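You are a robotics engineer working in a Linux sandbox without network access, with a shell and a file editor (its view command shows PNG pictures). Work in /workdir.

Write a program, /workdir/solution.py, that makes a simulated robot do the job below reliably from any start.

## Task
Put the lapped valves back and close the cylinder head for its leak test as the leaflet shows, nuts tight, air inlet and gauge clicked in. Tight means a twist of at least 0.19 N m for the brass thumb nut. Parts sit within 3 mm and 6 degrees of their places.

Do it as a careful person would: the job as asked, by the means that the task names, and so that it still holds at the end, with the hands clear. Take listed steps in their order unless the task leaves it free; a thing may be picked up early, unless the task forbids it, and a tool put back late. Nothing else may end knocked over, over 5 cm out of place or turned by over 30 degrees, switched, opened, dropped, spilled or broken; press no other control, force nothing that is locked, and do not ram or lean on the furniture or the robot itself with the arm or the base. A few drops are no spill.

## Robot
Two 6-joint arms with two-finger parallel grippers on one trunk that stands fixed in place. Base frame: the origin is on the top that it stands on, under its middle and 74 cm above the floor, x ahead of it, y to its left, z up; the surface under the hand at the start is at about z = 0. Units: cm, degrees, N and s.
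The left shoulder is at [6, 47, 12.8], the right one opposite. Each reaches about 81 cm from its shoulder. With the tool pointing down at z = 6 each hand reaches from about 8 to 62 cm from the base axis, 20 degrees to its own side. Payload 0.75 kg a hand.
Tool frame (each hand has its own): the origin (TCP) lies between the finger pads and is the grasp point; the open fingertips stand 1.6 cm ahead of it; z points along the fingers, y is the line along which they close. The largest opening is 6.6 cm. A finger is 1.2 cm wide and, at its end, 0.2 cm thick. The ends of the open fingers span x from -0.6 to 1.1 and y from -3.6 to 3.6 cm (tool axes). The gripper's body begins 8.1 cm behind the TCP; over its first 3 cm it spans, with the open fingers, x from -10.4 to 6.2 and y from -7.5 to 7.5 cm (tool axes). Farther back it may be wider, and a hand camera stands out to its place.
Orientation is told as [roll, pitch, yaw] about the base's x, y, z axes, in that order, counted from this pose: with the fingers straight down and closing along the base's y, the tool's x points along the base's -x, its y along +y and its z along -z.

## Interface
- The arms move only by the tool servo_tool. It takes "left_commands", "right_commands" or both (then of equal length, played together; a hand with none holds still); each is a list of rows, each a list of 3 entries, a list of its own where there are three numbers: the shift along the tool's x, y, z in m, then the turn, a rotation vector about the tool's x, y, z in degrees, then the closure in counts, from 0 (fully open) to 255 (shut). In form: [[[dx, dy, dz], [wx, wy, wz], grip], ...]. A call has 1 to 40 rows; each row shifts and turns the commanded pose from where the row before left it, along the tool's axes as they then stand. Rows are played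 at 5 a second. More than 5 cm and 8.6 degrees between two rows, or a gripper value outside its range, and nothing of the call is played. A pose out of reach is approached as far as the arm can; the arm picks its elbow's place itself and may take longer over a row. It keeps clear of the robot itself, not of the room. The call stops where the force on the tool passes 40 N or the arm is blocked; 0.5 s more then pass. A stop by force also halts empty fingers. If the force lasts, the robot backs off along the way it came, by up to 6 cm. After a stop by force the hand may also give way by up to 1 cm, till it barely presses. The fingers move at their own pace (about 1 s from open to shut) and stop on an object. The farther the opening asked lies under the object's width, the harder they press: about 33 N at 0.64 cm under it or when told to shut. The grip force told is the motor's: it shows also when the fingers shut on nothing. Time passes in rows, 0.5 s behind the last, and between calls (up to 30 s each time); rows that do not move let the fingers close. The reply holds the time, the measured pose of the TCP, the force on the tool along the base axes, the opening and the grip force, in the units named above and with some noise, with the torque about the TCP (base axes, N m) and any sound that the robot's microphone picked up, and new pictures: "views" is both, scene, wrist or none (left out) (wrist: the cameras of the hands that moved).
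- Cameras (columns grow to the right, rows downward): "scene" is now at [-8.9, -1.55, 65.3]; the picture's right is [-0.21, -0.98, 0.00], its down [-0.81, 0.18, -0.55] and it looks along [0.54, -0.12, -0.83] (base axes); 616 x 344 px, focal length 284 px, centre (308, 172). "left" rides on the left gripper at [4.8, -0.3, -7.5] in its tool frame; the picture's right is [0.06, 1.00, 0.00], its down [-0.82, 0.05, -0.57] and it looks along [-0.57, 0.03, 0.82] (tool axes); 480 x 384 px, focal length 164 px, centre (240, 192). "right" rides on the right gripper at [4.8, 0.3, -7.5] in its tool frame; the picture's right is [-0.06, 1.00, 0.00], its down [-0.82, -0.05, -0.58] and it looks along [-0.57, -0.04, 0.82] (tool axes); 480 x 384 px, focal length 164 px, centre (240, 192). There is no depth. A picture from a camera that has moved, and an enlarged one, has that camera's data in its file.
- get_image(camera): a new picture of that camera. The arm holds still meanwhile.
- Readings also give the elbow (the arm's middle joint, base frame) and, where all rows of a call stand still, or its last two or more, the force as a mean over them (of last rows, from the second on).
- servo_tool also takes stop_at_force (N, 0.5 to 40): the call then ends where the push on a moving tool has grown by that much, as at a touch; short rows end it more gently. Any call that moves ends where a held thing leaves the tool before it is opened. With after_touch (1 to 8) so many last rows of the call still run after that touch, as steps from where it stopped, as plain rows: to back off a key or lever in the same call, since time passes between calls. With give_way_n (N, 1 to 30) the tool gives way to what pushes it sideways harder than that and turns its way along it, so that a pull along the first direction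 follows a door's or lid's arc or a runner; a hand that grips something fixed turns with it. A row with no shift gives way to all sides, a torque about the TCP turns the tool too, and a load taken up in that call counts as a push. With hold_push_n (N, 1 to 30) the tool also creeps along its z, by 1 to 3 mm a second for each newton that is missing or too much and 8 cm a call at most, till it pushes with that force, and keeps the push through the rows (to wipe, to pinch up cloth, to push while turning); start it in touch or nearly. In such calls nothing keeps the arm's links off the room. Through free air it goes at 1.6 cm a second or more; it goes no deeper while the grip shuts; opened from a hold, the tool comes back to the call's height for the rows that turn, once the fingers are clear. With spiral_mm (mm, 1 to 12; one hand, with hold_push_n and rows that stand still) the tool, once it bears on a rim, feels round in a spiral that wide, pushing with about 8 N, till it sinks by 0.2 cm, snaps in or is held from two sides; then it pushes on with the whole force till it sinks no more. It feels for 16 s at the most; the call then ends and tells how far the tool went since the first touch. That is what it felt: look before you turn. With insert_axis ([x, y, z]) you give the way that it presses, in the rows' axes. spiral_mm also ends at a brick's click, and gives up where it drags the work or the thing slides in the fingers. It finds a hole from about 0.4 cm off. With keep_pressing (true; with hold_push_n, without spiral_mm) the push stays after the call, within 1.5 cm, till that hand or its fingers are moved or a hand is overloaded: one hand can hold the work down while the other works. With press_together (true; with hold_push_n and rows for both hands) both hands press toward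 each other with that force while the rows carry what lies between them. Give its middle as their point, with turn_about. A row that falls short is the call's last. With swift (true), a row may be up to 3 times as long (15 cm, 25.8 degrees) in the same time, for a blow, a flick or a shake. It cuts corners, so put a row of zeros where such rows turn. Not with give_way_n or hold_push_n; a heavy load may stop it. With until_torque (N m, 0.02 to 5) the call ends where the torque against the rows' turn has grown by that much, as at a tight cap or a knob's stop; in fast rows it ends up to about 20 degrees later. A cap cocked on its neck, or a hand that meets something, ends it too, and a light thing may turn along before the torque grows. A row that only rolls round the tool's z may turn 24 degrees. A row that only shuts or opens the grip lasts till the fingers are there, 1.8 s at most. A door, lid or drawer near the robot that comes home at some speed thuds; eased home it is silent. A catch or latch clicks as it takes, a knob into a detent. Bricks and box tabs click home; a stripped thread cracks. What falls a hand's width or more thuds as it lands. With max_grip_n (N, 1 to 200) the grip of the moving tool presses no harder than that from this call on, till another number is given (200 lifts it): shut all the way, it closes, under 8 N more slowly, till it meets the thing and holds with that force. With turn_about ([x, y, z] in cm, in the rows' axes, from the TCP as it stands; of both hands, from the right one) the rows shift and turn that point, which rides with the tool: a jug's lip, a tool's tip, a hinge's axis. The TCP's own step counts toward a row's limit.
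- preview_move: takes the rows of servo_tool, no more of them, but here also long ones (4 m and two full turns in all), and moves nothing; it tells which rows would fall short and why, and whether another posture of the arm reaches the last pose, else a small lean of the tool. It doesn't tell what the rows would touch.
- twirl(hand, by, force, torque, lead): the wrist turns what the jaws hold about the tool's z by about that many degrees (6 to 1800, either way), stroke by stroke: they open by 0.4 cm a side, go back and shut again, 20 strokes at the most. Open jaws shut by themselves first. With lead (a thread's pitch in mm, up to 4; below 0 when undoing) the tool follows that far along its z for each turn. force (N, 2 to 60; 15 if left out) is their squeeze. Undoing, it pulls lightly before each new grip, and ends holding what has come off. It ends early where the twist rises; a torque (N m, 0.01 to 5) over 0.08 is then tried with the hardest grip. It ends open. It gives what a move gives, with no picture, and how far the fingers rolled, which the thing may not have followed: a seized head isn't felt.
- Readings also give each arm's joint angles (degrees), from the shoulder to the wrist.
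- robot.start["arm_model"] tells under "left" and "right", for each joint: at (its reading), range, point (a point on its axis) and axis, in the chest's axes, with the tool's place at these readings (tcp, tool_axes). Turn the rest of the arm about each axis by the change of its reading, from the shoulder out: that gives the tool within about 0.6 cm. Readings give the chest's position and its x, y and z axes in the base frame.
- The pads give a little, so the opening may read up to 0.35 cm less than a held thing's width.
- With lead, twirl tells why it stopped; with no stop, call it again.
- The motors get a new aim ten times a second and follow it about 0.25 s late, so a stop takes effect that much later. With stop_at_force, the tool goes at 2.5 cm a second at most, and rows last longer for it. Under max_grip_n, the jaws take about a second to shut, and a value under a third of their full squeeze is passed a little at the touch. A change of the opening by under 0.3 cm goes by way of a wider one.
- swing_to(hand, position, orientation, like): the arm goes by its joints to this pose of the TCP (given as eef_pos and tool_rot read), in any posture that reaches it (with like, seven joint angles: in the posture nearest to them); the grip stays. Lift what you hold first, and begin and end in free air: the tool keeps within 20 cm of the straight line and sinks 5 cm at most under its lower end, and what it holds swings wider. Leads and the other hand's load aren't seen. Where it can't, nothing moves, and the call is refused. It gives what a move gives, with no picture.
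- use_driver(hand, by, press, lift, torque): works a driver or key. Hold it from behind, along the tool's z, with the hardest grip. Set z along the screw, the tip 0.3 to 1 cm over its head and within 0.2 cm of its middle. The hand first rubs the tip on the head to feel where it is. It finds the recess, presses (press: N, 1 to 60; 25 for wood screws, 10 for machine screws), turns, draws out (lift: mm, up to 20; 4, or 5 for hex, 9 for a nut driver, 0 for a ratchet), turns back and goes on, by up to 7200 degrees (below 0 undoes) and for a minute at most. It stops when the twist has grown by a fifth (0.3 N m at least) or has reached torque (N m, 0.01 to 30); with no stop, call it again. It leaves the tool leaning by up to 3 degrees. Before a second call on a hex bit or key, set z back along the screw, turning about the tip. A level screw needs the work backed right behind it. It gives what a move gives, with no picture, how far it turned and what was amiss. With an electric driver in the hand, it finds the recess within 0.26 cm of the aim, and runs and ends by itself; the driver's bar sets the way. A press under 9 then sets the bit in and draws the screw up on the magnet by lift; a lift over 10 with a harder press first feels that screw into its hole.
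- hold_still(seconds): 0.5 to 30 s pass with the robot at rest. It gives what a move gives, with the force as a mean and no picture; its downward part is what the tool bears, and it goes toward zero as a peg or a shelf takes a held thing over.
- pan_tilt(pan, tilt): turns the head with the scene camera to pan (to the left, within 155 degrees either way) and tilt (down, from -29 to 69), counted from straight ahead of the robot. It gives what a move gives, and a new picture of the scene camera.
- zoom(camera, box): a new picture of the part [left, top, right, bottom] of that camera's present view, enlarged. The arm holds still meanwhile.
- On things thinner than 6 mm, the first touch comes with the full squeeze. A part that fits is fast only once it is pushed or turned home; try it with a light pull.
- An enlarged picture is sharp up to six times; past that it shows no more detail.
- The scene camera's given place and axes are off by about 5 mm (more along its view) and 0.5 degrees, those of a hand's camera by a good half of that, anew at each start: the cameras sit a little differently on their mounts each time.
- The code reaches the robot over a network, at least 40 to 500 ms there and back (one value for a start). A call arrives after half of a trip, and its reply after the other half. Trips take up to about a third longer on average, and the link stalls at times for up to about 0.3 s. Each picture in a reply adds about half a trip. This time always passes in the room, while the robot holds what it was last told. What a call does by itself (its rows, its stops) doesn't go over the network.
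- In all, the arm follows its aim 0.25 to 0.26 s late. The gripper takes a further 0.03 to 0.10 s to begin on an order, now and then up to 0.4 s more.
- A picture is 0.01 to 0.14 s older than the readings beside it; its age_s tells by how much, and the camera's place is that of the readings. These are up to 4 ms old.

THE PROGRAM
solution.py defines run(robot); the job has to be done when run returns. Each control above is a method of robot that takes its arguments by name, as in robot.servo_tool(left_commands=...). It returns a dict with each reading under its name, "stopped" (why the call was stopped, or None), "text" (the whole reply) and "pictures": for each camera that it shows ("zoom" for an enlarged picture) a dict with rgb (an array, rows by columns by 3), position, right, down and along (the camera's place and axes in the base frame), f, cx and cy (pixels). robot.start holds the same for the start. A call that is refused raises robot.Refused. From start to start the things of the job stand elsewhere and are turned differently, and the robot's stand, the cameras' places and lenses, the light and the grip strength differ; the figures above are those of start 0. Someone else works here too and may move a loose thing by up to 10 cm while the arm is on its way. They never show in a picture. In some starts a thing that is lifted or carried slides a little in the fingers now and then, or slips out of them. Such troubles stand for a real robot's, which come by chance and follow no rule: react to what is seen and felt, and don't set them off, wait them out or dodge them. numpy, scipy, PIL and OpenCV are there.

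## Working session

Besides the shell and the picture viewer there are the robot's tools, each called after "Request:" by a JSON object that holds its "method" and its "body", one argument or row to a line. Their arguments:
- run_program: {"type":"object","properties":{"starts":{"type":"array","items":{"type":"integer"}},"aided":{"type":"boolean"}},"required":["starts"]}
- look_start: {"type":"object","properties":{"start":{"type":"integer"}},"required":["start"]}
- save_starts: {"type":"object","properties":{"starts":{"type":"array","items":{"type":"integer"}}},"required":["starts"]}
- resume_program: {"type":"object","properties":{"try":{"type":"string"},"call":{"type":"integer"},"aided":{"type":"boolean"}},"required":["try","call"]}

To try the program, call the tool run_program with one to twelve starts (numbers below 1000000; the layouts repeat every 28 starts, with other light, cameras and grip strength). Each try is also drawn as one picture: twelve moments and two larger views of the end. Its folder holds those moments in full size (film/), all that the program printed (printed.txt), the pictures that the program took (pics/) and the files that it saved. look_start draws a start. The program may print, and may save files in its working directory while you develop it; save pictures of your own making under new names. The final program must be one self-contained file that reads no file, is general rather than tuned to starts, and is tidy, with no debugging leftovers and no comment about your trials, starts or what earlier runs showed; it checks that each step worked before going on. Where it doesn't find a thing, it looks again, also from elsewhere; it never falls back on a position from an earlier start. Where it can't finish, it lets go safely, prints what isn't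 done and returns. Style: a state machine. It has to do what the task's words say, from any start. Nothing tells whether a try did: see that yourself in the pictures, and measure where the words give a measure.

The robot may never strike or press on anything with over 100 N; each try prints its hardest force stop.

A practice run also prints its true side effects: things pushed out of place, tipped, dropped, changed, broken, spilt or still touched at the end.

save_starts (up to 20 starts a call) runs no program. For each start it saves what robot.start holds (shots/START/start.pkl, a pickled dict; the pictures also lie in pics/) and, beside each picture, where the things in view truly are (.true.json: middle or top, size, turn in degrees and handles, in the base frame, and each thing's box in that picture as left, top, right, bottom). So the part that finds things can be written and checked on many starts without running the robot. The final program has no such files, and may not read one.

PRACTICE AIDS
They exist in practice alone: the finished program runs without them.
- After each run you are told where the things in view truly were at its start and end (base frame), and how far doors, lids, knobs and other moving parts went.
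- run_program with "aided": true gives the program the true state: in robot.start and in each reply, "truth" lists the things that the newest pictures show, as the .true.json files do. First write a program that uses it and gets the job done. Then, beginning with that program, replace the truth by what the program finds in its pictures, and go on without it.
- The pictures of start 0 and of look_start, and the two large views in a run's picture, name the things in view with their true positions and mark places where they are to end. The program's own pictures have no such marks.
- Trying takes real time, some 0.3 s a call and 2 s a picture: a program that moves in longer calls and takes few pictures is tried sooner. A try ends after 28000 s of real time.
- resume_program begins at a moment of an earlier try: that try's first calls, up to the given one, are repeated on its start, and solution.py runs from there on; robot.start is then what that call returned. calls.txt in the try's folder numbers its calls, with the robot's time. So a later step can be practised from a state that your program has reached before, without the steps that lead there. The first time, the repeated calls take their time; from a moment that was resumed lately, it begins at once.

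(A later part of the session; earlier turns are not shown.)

Request:
{"method": "run_program", "body": {
  "starts": [85,87,88,89,90,91,92,94],
  "aided": true
}}

```text
start 85: the program ran to its end; ended at 1348 s after 187 calls; force stops 0; side effects: none; picture: runs/030_start85/film.png
truly, at the start (base frame, cm): large lapped valve middle [10.5, 9.8, 1.2], turned -147.0 degrees; small lapped valve middle [44.7, 2.7, 0.6], turned 140.0 degrees; hollow dowel middle [38.2, 14.4, 1.0], turned 7.0 degrees; hollow dowel middle [18.9, -26.6, 1.0], turned -156.0 degrees; red rubber seal middle [28.7, 6.5, 1.4], turned -110.0 degrees; blue test plate middle [45.2, -28.4, 1.4], turned 75.0 degrees; brass thumb nut middle [6.2, -19.8, 1.6], turned -164.0 degrees; brass thumb nut middle [29.1, -41.9, 2.4], turned 170.0 degrees; brass thumb nut middle [11.1, -20.0, 1.6], turned 123.0 degrees; brass thumb nut middle [15.9, -9.2, 1.6], turned -106.0 degrees; yellow air inlet middle [40.0, -5.9, 2.2], turned 135.0 degrees; pressure gauge middle [20.0, -41.4, 2.5], turned -65.0 degrees; white roller middle [32.3, -48.6, 1.6], turned -180.0 degrees; new blue roller middle [23.3, -48.6, 1.6], turned -180.0 degrees; white roller middle [32.3, -53.0, 1.6], turned -180.0 degrees; long reflector middle [36.5, 39.4, 1.0], turned -90.0 degrees
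truly, at the end (base frame, cm): large lapped valve middle [29.6, -14.9, 6.0], turned -31.0 degrees; small lapped valve middle [44.9, 2.5, 0.6], turned 140.0 degrees; hollow dowel middle [38.2, 14.4, 1.0], turned 7.0 degrees; hollow dowel middle [18.9, -26.6, 1.0], turned -156.0 degrees; red rubber seal middle [28.7, 6.5, 1.4], turned -110.0 degrees; blue test plate middle [45.2, -28.4, 1.4], turned 75.0 degrees; brass thumb nut middle [6.2, -19.8, 1.6], turned -164.0 degrees; brass thumb nut middle [29.1, -41.9, 2.4], turned 170.0 degrees; brass thumb nut middle [11.1, -20.0, 1.6], turned 123.0 degrees; brass thumb nut middle [15.9, -9.2, 1.6], turned -106.0 degrees; yellow air inlet middle [40.0, -5.9, 2.2], turned 135.0 degrees; pressure gauge middle [20.0, -41.4, 2.5], turned -65.0 degrees; new blue roller middle [23.3, -57.4, 1.6], turned -180.0 degrees; new blue roller middle [23.3, -53.0, 1.6], turned -180.0 degrees; white roller middle [32.3, -57.4, 1.6], turned -180.0 degrees; spacer ring middle [26.5, -68.0, 0.6], turned -90.0 degrees
Not done: small valve, dowel 1, dowel 2, seal, plate, thumb nut 1, thumb nut 2, thumb nut 3, thumb nut 4, air inlet, gauge

start 87: the program ran to its end; ended at 1018 s after 490 calls; force stops 0; side effects: none; picture: runs/030_start87/film.png
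truly, at the start (base frame, cm): large lapped valve middle [16.7, -4.5, 0.7], turned 155.0 degrees; small lapped valve middle [45.5, -24.0, 0.6], turned 30.0 degrees; hollow dowel middle [40.3, -23.7, 1.0], turned -126.0 degrees; red rubber seal middle [38.1, -10.3, 1.4], turned -107.0 degrees; blue test plate middle [43.4, -58.8, 1.4], turned 19.0 degrees; brass thumb nut middle [38.9, -28.6, 1.6], turned -43.0 degrees; brass thumb nut middle [24.7, -49.1, 2.4], turned -76.0 degrees; brass thumb nut middle [47.0, -32.9, 1.6], turned -2.0 degrees; yellow air inlet middle [51.2, -47.4, 2.2], turned -152.0 degrees; pressure gauge middle [43.4, -40.1, 2.5], turned 22.0 degrees; valve block middle [24.9, -13.5, 1.6], turned -90.0 degrees; nut board middle [25.8, -54.7, 0.9], turned -85.0 degrees; seal rest middle [37.5, -11.2, 0.6], turned -107.0 degrees; piston box middle [27.5, 76.0, 2.5], turned -86.0 degrees; black lamp surround middle [46.5, 26.0, 0.7], turned -90.0 degrees; leak test leaflet middle [64.6, -36.5, 13.3], turned -89.0 degrees
truly, at the end (base frame, cm): red rubber seal middle [28.6, -34.0, 10.3], turned -90.0 degrees; blue test plate middle [28.6, -34.0, 11.9], turned -90.0 degrees; brass thumb nut middle [31.6, -37.8, 13.3], turned 83.0 degrees; brass thumb nut middle [25.6, -31.7, 13.3], turned 48.0 degrees; brass thumb nut middle [25.6, -38.1, 13.3], turned -61.0 degrees; brass thumb nut middle [31.6, -31.9, 13.3], turned -34.0 degrees; yellow air inlet middle [28.5, -36.9, 14.4], turned 13.0 degrees; pressure gauge middle [28.5, -33.5, 14.7], turned -23.0 degrees; new blue roller middle [23.3, -68.6, 1.6], turned -180.0 degrees; new blue roller middle [23.3, -73.0, 1.6], turned -180.0 degrees; white roller middle [32.3, -68.6, 1.6], turned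 -180.0 degrees; nut board middle [25.8, -54.7, 0.9], turned -85.0 degrees; white roller middle [32.3, -73.0, 1.6], turned -180.0 degrees; new blue roller middle [23.3, -77.4, 1.6], turned -180.0 degrees; roller board middle [32.3, -73.0, 0.5], turned -90.0 degrees; white roller middle [32.3, -77.4, 1.6], turned -180.0 degrees
All parts are fitted.

start 88: the program ran to its end; ended at 1206 s after 582 calls; force stops 0; side effects: none; picture: runs/030_start88/film.png
truly, at the start (base frame, cm): large lapped valve middle [7.0, -13.9, 0.7], turned -29.0 degrees; small lapped valve middle [19.4, -1.3, 1.0], turned 45.0 degrees; hollow dowel middle [44.5, 3.9, 1.0], turned -48.0 degrees; red rubber seal middle [44.3, -11.5, 1.4], turned -83.0 degrees; blue test plate middle [44.4, -32.8, 1.4], turned -6.0 degrees; brass thumb nut middle [24.2, -45.9, 2.4], turned 158.0 degrees; brass thumb nut middle [41.1, -43.6, 1.6], turned -55.0 degrees; brass thumb nut middle [27.2, -35.7, 1.6], turned 133.0 degrees; brass thumb nut middle [30.6, -12.5, 1.6], turned -37.0 degrees; yellow air inlet middle [47.5, -24.6, 2.2], turned -106.0 degrees; pressure gauge middle [16.3, -31.1, 2.1], turned -54.0 degrees; nut board middle [24.5, -45.8, 0.9], turned -91.0 degrees; white roller middle [32.3, -58.6, 1.6], turned -180.0 degrees; black lamp surround middle [46.5, 36.0, 0.7], turned -90.0 degrees; worn brown roller middle [41.3, -58.6, 1.6], turned -180.0 degrees; new blue roller middle [23.3, -58.6, 1.6], turned -180.0 degrees
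truly, at the end (base frame, cm): hollow dowel middle [31.6, -21.8, 10.5], turned 100.0 degrees; red rubber seal middle [28.5, -23.9, 10.3], turned -90.0 degrees; blue test plate middle [28.5, -23.9, 11.9], turned -90.0 degrees; brass thumb nut middle [31.6, -27.8, 13.3], turned -89.0 degrees; brass thumb nut middle [25.6, -28.1, 13.3], turned -28.0 degrees; brass thumb nut middle [25.6, -21.7, 13.3], turned 65.0 degrees; brass thumb nut middle [31.6, -21.9, 13.3], turned -119.0 degrees; yellow air inlet middle [28.5, -26.8, 14.4], turned 180.0 degrees; pressure gauge middle [16.3, -31.1, 2.1], turned -54.0 degrees; new blue roller middle [23.3, -63.0, 1.6], turned -180.0 degrees; new blue roller middle [23.3, -58.6, 1.6], turned -180.0 degrees; new blue roller middle [23.3, -67.4, 1.6], turned -180.0 degrees; white roller middle [32.3, -63.0, 1.6], turned -180.0 degrees; white roller middle [32.3, -58.6, 1.6], turned -180.0 degrees; white roller middle [32.3, -67.4, 1.6], turned -180.0 degrees; roller board middle [32.3, -63.0, 0.5], turned -90.0 degrees
Not done: gauge

start 89: the program ran to its end; ended at 1293 s after 708 calls; force stops 1, the hardest at 40 N; side effects: none; picture: runs/030_start89/film.png
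truly, at the start (base frame, cm): large lapped valve middle [16.0, 8.3, 0.7], turned -108.0 degrees; small lapped valve middle [48.2, 8.5, 0.6], turned 87.0 degrees; hollow dowel middle [46.5, -1.5, 1.0], turned 173.0 degrees; hollow dowel middle [49.1, -5.2, 1.0], turned 59.0 degrees; red rubber seal middle [37.9, 6.7, 1.4], turned -90.0 degrees; blue test plate middle [44.3, -30.6, 1.4], turned 64.0 degrees; brass thumb nut middle [48.2, -17.5, 1.6], turned -179.0 degrees; brass thumb nut middle [11.1, -14.3, 1.6], turned -47.0 degrees; brass thumb nut middle [39.9, -41.8, 1.6], turned 39.0 degrees; brass thumb nut middle [29.5, -28.8, 1.6], turned -67.0 degrees; yellow air inlet middle [40.8, -9.0, 2.2], turned 148.0 degrees; pressure gauge middle [38.3, -17.7, 1.5], turned 76.0 degrees; black lamp surround middle [46.5, 46.0, 0.7], turned -90.0 degrees; long reflector middle [36.5, 39.4, 1.0], turned -90.0 degrees; nut board middle [24.5, -37.2, 0.9], turned -92.0 degrees; white roller middle [32.3, -48.6, 1.6], turned -180.0 degrees
truly, at the end (base frame, cm): small lapped valve middle [27.1, -14.9, 6.0], turned -111.0 degrees; hollow dowel middle [31.6, -11.8, 10.5], turned 50.0 degrees; hollow dowel middle [25.7, -18.1, 10.5], turned -48.0 degrees; red rubber seal middle [28.6, -14.0, 10.3], turned -90.0 degrees; blue test plate middle [28.6, -14.0, 11.9], turned -90.0 degrees; brass thumb nut middle [25.6, -11.7, 13.3], turned 114.0 degrees; brass thumb nut middle [25.6, -18.1, 13.3], turned -95.0 degrees; brass thumb nut middle [31.6, -11.9, 13.3], turned 50.0 degrees; brass thumb nut middle [31.6, -17.8, 13.3], turned 1.0 degrees; yellow air inlet middle [28.6, -16.9, 14.4], turned 118.0 degrees; pressure gauge middle [28.6, -13.5, 14.7], turned 125.0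 degrees; new blue roller middle [23.3, -57.4, 1.6], turned -180.0 degrees; new blue roller middle [23.3, -53.0, 1.6], turned -180.0 degrees; white roller middle [32.3, -57.4, 1.6], turned -180.0 degrees; spacer ring middle [26.5, -68.0, 0.6], turned -90.0 degrees; white roller middle [32.3, -53.0, 1.6], turned -180.0 degrees
Not done: gauge

start 90: the program ran to its end; ended at 1023 s after 507 calls; force stops 0; side effects: none; picture: runs/030_start90/film.png
truly, at the start (base frame, cm): large lapped valve middle [44.4, -7.4, 0.7], turned -141.0 degrees; small lapped valve middle [12.5, -2.4, 0.6], turned 167.0 degrees; hollow dowel middle [24.0, 6.1, 1.8], turned 114.0 degrees; red rubber seal middle [37.8, 5.1, 1.4], turned -90.0 degrees; blue test plate middle [43.8, -30.2, 1.4], turned 62.0 degrees; brass thumb nut middle [40.0, -43.1, 1.6], turned 116.0 degrees; brass thumb nut middle [44.5, -13.5, 1.6], turned -143.0 degrees; brass thumb nut middle [9.9, -33.3, 1.6], turned 51.0 degrees; brass thumb nut middle [50.0, -6.5, 1.6], turned 170.0 degrees; yellow air inlet middle [52.7, -41.3, 2.2], turned -45.0 degrees; pressure gauge middle [18.2, -16.1, 2.5], turned -108.0 degrees; black lamp surround middle [46.5, 46.0, 0.7], turned -90.0 degrees; long reflector middle [36.5, 39.4, 1.0], turned -90.0 degrees; nut board middle [27.3, -34.6, 0.9], turned -90.0 degrees; tail lamp leaflet middle [63.6, 46.0, 13.3], turned -90.0 degrees; push rivet middle [36.2, 27.0, 1.7], turned -90.0 degrees
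truly, at the end (base frame, cm): red rubber seal middle [28.5, -14.0, 10.3], turned -89.0 degrees; blue test plate middle [28.6, -14.0, 11.9], turned -90.0 degrees; brass thumb nut middle [25.6, -18.1, 13.3], turned 137.0 degrees; brass thumb nut middle [31.6, -11.9, 13.3], turned -145.0 degrees; brass thumb nut middle [25.6, -11.7, 13.3], turned 0.0 degrees; brass thumb nut middle [31.6, -17.8, 13.3], turned 122.0 degrees; yellow air inlet middle [28.6, -16.9, 14.4], turned -178.0 degrees; pressure gauge middle [28.6, -13.5, 14.7], turned -18.0 degrees; new blue roller middle [23.3, -57.4, 1.6], turned 180.0 degrees; new blue roller middle [23.3, -53.0, 1.6], turned 180.0 degrees; white roller middle [32.3, -57.4, 1.6], turned 180.0 degrees; spacer ring middle [26.5, -68.0, 0.6], turned -90.0 degrees; white roller middle [32.3, -53.0, 1.6], turned 180.0 degrees; new blue roller middle [23.3, -48.6, 1.6], turned 180.0 degrees; pulley nut middle [33.0, -68.0, 0.7], turned -90.0 degrees; roller board middle [32.3, -53.0, 0.5], turned -90.0 degrees
All parts are fitted.

start 91: the program ran to its end; ended at 1311 s after 913 calls; force stops 0; side effects: none; picture: runs/030_start91/film.png
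truly, at the start (base frame, cm): large lapped valve middle [31.0, 8.3, 0.7], turned 170.0 degrees; small lapped valve middle [40.9, -8.5, 0.6], turned 120.0 degrees; red rubber seal middle [40.9, 7.4, 1.4], turned -90.0 degrees; blue test plate middle [43.6, -30.2, 1.4], turned 171.0 degrees; brass thumb nut middle [16.2, -18.1, 1.6], turned 92.0 degrees; brass thumb nut middle [15.2, -27.6, 1.6], turned 72.0 degrees; brass thumb nut middle [45.4, -44.8, 1.6], turned 99.0 degrees; brass thumb nut middle [13.2, -1.9, 1.6], turned -53.0 degrees; yellow air inlet middle [41.7, -14.7, 2.2], turned 147.0 degrees; pressure gauge middle [26.6, -25.4, 1.8], turned -18.0 degrees; orange indicator bulb middle [30.5, 22.0, 2.9], turned -90.0 degrees; valve block middle [24.2, 8.2, 1.6], turned -94.0 degrees; push rivet middle [36.2, 22.0, 1.7], turned -90.0 degrees; seal rest middle [40.7, 6.4, 0.6], turned -90.0 degrees; clear stop bulb middle [25.0, 22.0, 3.1], turned -90.0 degrees; orange indicator bulb middle [30.5, 27.0, 2.9], turned -90.0 degrees
truly, at the end (base frame, cm): large lapped valve middle [29.7, -14.9, 6.0], turned 153.0 degrees; small lapped valve middle [27.1, -14.9, 6.0], turned -99.0 degrees; hollow dowel middle [25.6, -18.1, 10.5], turned 89.0 degrees; red rubber seal middle [24.6, -12.1, 10.4], turned -86.0 degrees; blue test plate middle [28.5, -14.0, 11.9], turned -89.0 degrees; brass thumb nut middle [16.2, -18.1, 1.6], turned 92.0 degrees; brass thumb nut middle [15.2, -27.6, 1.6], turned 72.0 degrees; brass thumb nut middle [25.6, -18.1, 13.3], turned 122.0 degrees; brass thumb nut middle [13.2, -1.9, 1.6], turned -53.0 degrees; yellow air inlet middle [41.7, -14.7, 2.2], turned 147.0 degrees; pressure gauge middle [26.6, -25.4, 1.8], turned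 -18.0 degrees; new blue roller middle [23.3, -57.4, 1.6], turned 180.0 degrees; new blue roller middle [23.3, -53.0, 1.6], turned 180.0 degrees; white roller middle [32.3, -57.4, 1.6], turned 180.0 degrees; spacer ring middle [26.5, -68.0, 0.6], turned -90.0 degrees; white roller middle [32.3, -53.0, 1.6], turned 180.0 degrees
Not done: thumb nut 1, thumb nut 2, thumb nut 3, thumb nut 4, air inlet, gauge

start 92: the program ran to its end; ended at 1214 s after 565 calls; force stops 0; side effects: none; picture: runs/030_start92/film.png
truly, at the start (base frame, cm): large lapped valve middle [23.9, 21.4, 0.7], turned 92.0 degrees; small lapped valve middle [15.5, -8.3, 0.6], turned 6.0 degrees; hollow dowel middle [18.8, 21.5, 1.0], turned 149.0 degrees; hollow dowel middle [19.7, -10.0, 1.0], turned 119.0 degrees; red rubber seal middle [41.4, 12.6, 1.4], turned -70.0 degrees; blue test plate middle [47.2, -2.6, 1.4], turned -97.0 degrees; brass thumb nut middle [42.0, -13.6, 1.6], turned -113.0 degrees; brass thumb nut middle [9.1, -23.9, 1.6], turned 141.0 degrees; brass thumb nut middle [38.9, -7.4, 1.6], turned 57.0 degrees; brass thumb nut middle [46.6, -31.7, 1.6], turned 26.0 degrees; yellow air inlet middle [38.7, -14.4, 0.7], turned -92.0 degrees; pressure gauge middle [11.4, 1.6, 2.5], turned 171.0 degrees; valve block middle [24.8, 11.5, 1.6], turned -90.0 degrees; nut board middle [27.3, -29.6, 0.9], turned -90.0 degrees; seal rest middle [41.5, 11.6, 0.6], turned -70.0 degrees; clear stop bulb middle [25.0, 27.0, 3.1], turned -90.0 degrees
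truly, at the end (base frame, cm): large lapped valve middle [29.7, -9.9, 6.0], turned -47.0 degrees; hollow dowel middle [25.6, -13.1, 10.5], turned -103.0 degrees; hollow dowel middle [31.6, -6.9, 10.5], turned 176.0 degrees; red rubber seal middle [28.6, -9.0, 10.3], turned -90.0 degrees; blue test plate middle [28.5, -8.9, 11.9], turned -90.0 degrees; brass thumb nut middle [25.6, -6.7, 13.3], turned -135.0 degrees; brass thumb nut middle [25.6, -13.1, 13.3], turned 63.0 degrees; brass thumb nut middle [31.6, -12.8, 13.3], turned 23.0 degrees; brass thumb nut middle [31.6, -6.9, 13.3], turned -7.0 degrees; yellow air inlet middle [38.7, -14.4, 0.7], turned -92.0 degrees; pressure gauge middle [11.4, 1.6, 2.5], turned 171.0 degrees; spacer ring middle [26.5, -63.0, 0.6], turned -90.0 degrees; new blue roller middle [23.3, -52.4, 1.6], turned -180.0 degrees; pulley nut middle [33.0, -63.0, 0.7], turned -90.0 degrees; white roller middle [32.3, -52.4, 1.6], turned -180.0 degrees; new blue roller middle [23.3, -48.0, 1.6], turned -180.0 degrees
Not done: air inlet, gauge

start 94: the program ran to its end; ended at 569 s after 458 calls; force stops 0; side effects: none; picture: runs/030_start94/film.png
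truly, at the start (base frame, cm): large lapped valve middle [11.5, 0.3, 0.7], turned 89.0 degrees; small lapped valve middle [30.7, -25.4, 0.6], turned -68.0 degrees; hollow dowel middle [46.5, -8.1, 1.0], turned 127.0 degrees; hollow dowel middle [40.9, -21.9, 1.0], turned -126.0 degrees; red rubber seal middle [42.7, 9.6, 1.4], turned -64.0 degrees; blue test plate middle [44.7, -30.8, 1.4], turned 177.0 degrees; brass thumb nut middle [15.8, -9.9, 1.6], turned 48.0 degrees; brass thumb nut middle [37.5, -39.5, 1.6], turned 73.0 degrees; brass thumb nut middle [46.8, -13.8, 1.6], turned 126.0 degrees; brass thumb nut middle [9.7, -20.5, 1.6], turned 167.0 degrees; yellow air inlet middle [20.6, -36.9, 3.0], turned -137.0 degrees; pressure gauge middle [36.7, -13.2, 2.5], turned 55.0 degrees; black lamp surround middle [46.5, 46.0, 0.7], turned -90.0 degrees; white roller middle [32.3, -48.6, 1.6], turned -180.0 degrees; nut board middle [26.9, -37.1, 0.9], turned -86.0 degrees; long reflector middle [36.5, 39.4, 1.0], turned -90.0 degrees
truly, at the end (base frame, cm): large lapped valve middle [29.6, -14.9, 6.0], turned -164.0 degrees; small lapped valve middle [27.1, -14.9, 6.0], turned -146.0 degrees; hollow dowel middle [30.0, -11.1, 10.8], turned -114.0 degrees; red rubber seal middle [13.6, -1.3, 0.2], turned -136.0 degrees; blue test plate middle [13.6, -1.3, 1.7], turned -136.0 degrees; brass thumb nut middle [15.8, -9.9, 1.6], turned 48.0 degrees; brass thumb nut middle [37.5, -39.5, 1.6], turned 73.0 degrees; brass thumb nut middle [46.8, -13.8, 1.6], turned 126.0 degrees; brass thumb nut middle [9.7, -20.5, 1.6], turned 167.0 degrees; yellow air inlet middle [20.6, -36.9, 3.0], turned -137.0 degrees; pressure gauge middle [36.7, -13.2, 2.5], turned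 55.0 degrees; new blue roller middle [23.3, -57.4, 1.6], turned -180.0 degrees; new blue roller middle [23.3, -53.0, 1.6], turned -180.0 degrees; white roller middle [32.3, -57.4, 1.6], turned -180.0 degrees; spacer ring middle [26.5, -68.0, 0.6], turned -90.0 degrees; white roller middle [32.3, -53.0, 1.6], turned -180.0 degrees
Not done: plate, thumb nut 1, thumb nut 2, thumb nut 3, thumb nut 4, air inlet, gauge
```

```bash
cd /workdir; awk 'NR%8==1' /tmp/mon.txt | head -30; pkill -f mon.sh; cat > dev/lg.sh <<'E'
#!/bin/bash
# lg.sh run [from-pattern] [lines]
cut -c1-${W:-165} /workdir/runs/$1*/log.txt | grep -v "^CHOOSE\|^GRASP\|^CARRY\|^INSERT\|^RELEASE\|^VERIFY\|^SEARCH\|still\|roll 3[0-9][0-9]" | sed -n "/${2:-SURVEY}/,\$p" | head -${3:-40}
E
chmod +x dev/lg.sh; dev/lg.sh 030_start85 SURVEY 50
```

```text
SURVEY t=0 c=0 real=0
   seen seal [27.99 5.43 1.35] t0 0.93 | plate [44.47 -29.22 1.40] t0 0.75 | gauge [19.61 -42.26 2.50] t0 0.72 | thumb nut [15.41 -10.10 1.60] t0 0.63 | air inlet [3
CALIBRATE t=4 c=16 real=53
   cal right 3 8 rms 0.52 [1.06 -0.07 0.21 -2.41 0.33 -1.55 0.13 -0.04 0.09 -0.16 -0.31 0.05 -0.16 0.16 -0.25 -0.04 -0.14 -0.61 -0.10] [147.5 150.5 152. ]
   seen air inlet [39.39 -6.69 2.15] t0 0.54 | large valve [53.28 -13.51 0.75] t83 0.47 | small valve [53.78 -20.31 0.66] t84 0.37 | dowel [54.80 -17.94 0.57] t85 0.
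   plan large valve [9.79 8.51 1.55] -> large valve left lean 68 z6.7 depth 0.80 cost 3.4
CALIBRATE t=78 c=38 real=111
   cal left 3 8 rms 0.63 [0.00 0.09 -0.14 1.53 2.21 -3.22 0.10 -0.05 -0.13 -0.16 -0.04 -0.16 -0.53 -0.17 -0.20 -0.28 -0.39 -1.24 -0.19] [170. 167. 166.]
   plan large valve [9.79 8.51 1.55] -> large valve left lean 68 z6.7 depth 0.80 cost 3.4
APPROACH t=120 c=58 real=156
   look small valve d [-0.60 1.23 -0.11] z 1.44 tilt 71 merit 0.49 d2
   plan small valve [9.19 9.74 1.44] -> small valve right lean 75 z6.7 depth 0.70 cost 3.1
APPROACH t=141 c=61 real=175
   look large valve d [0.80 -0.80 -0.68] z 0.77 tilt 84 merit 0.52 d3
   plan large valve [9.98 8.94 0.77] -> large valve left lean 68 z6.7 depth 0.30 cost 4.1
APPROACH t=161 c=64 real=192
   look large valve d [-0.20 -0.07 0.36] z 1.13 tilt 88 merit 0.68 d4
   look2 True [0.01 0.01 0.00] 0.68  true[0.71 0.93 0.07] d5
   at [0.06 -0.01 0.01] [0.10 -1.60 4.90]
   line off [0.44 0.08 0.37 0.03 0.20 0.36] lag [-0.03 -0.42 -0.30 0.02 -0.02 -0.00] [0.13 0.75 0.74 0.31 0.49 0.29]
   held [-0.05 0.00 -0.00] [-0.09 -0.23 -0.22] 0.83 gap 2.34  true[0.71 0.92 0.01] d6
   held [0.00 -0.00 -0.01] [-0.03 0.04 -0.06] 0.77 gap 2.34  true[0.55 0.69 0.06] d7
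   site [0.01 0.02 -0.02 -0.03 0.03 -0.08] 0.78 n123 d8
   trim [-0.03 -0.07 5.00] tilt 0.1 F [0.80 -0.60 3.70] 
   sunk [-0.07 0.04 3.39] tilt 0.9 F [-2.20 2.30 3.90] 
   down 2.1 [-0.05 -0.02 1.93] tilt 0.2 F [0.80 -0.40 3.50] 
   line off [0.49 -0.28 -0.21 0.70 0.36 0.58] lag [-0.03 -0.80 -0.08 -0.01 -0.01 0.00] [0.13 0.75 0.74 0.32 0.49 0.30]
   fitted [-0.01 0.01 -0.06 0.19 -0.04 -0.00] 0.82  true[0.49 0.75 0.10] d9
Fitted: large valve
   plan small valve [43.79 1.56 0.66] -> small valve left lean 75 z6.7 depth 0.30 cost 7.6
APPROACH t=191 c=82 real=220
   look small valve d [0.27 0.42 -0.01] z 0.65 tilt 83 merit 0.70 d10
   line off [0.04 0.08 -0.52 -0.32 0.20 0.28] lag [-0.03 -0.84 -0.02 -0.01 -0.01 0.00] [0.12 0.75 0.74 0.33 0.49 0.30]
   line off [0.16 -0.17 0.69 0.29 0.04 -0.35] lag [-0.03 -0.84 0.19 -0.01 -0.08 0.00] [0.12 0.75 0.56 0.33 0.40 0.30]
   line off [0.02 0.03 -0.37 -0.31 0.10 0.29] lag [-0.03 -0.84 0.19 -0.01 -0.08 -0.00] [0.12 0.75 0.56 0.33 0.40 0.25]
   look2 True [-0.01 -0.01 -0.01] 0.74  true[0.65 0.73 -0.04] d11
   line off [0.12 0.14 -0.59 -0.37 0.52 0.09] lag [-0.03 -0.87 0.16 0.01 -0.07 -0.00] [0.12 0.75 0.55 0.23 0.39 0.24]
   at [0.10 0.03 0.27] [-3.50 2.30 -4.80]
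   GAP WRONG
   seen air inlet [39.50 -6.63 2.15] t0 0.53 | small valve [51.91 1.40 0.66] t84 0.34 | small valve [44.23 1.92 0.66] t84 0.32 | dowel [54.15 6.24 0.57] t82 0.38 | d
   seen small valve [54.04 -23.40 0.66] t83 0.49 | small valve [53.39 -13.52 0.66] t83 0.46 | dowel [53.99 -17.80 0.57] t93 0.33 leaf 52.5 d13
   seen plate [44.68 -29.12 1.40] t0 0.72 | small valve [53.29 -13.03 0.66] t84 0.39 | small valve [53.95 -23.19 0.66] t83 0.37 | dowel [54.75 -21.92 0.57] t90 0.33 
   seen small valve [53.78 -19.87 0.66] t85 0.47 | small valve [53.27 -12.17 0.66] t83 0.39 | dowel [54.50 -17.76 0.57] t91 0.42 | dowel [55.19 -27.91 0.57] t90 0.34
   seen plate [44.70 -29.11 1.40] t0 0.63 | small valve [53.73 -19.53 0.66] t83 0.42 | small valve [53.31 -12.98 0.66] t84 0.40 leaf 52.5 d16
   seen plate [44.72 -29.14 1.40] t0 0.65 | small valve [53.37 -13.42 0.66] t84 0.43 | small valve [53.78 -19.79 0.66] t83 0.43 | dowel [54.40 -34.41 1.00] t0 0.43 l
   seen plate [44.73 -29.11 1.40] t0 0.60 | small valve [53.37 -13.61 0.66] t83 0.48 | small valve [53.92 -21.96 0.66] t83 0.40 | dowel [54.51 -17.79 0.57] t94 0.34 
   seen small valve [53.38 -13.59 0.66] t83 0.48 | small valve [53.82 -20.33 0.66] t84 0.40 | dowel [48.54 -28.72 0.57] t94 0.36 leaf 52.5 d19
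   seen plate [44.74 -29.11 1.40] t0 0.60 | small valve [53.39 -13.60 0.66] t83 0.48 | small valve [53.83 -20.34 0.66] t83 0.40 | dowel [55.28 -28.08 0.57] t90 0.39 
   seen small valve [53.38 -13.63 0.66] t83 0.49 | small valve [53.81 -20.17 0.66] t85 0.41 | dowel [47.92 -29.08 1.00] t0 0.40 leaf 52.5 d21
   seen small valve [53.78 -19.85 0.66] t86 0.48 | small valve [54.02 -23.62 0.66] t83 0.41 | dowel [54.49 -17.70 0.57] t91 0.41 | dowel [48.19 -28.12 1.00] t0 0.33 awk: fatal: cannot open file `/tmp/mon.txt' for reading: No such file or directory
```

```bash
cd /workdir; ls; wc -l src/*.py; ls runs | tail -20
```

```text
__pycache__
dev
pics
runs
shots
solution.py
src
start0
v
    91 src/10_geometry.py
   249 src/20_arm.py
   177 src/30_edges.py
   170 src/35_shapes.py
    74 src/40_models.py
    49 src/45_gripper.py
   122 src/50_kinds.py
   188 src/55_bench.py
   142 src/60_sight.py
   100 src/65_survey.py
   196 src/70_find.py
    97 src/75_close.py
   172 src/80_plan.py
   359 src/90_job.py
  2186 total
027_start49
027_start50
027_start51
027_start52
027_start53
027_start54
027_start55
028_start0
029_start56
029_start58
029_start65
029_start75
030_start85
030_start87
030_start88
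030_start89
030_start90
030_start91
030_start92
030_start94
```

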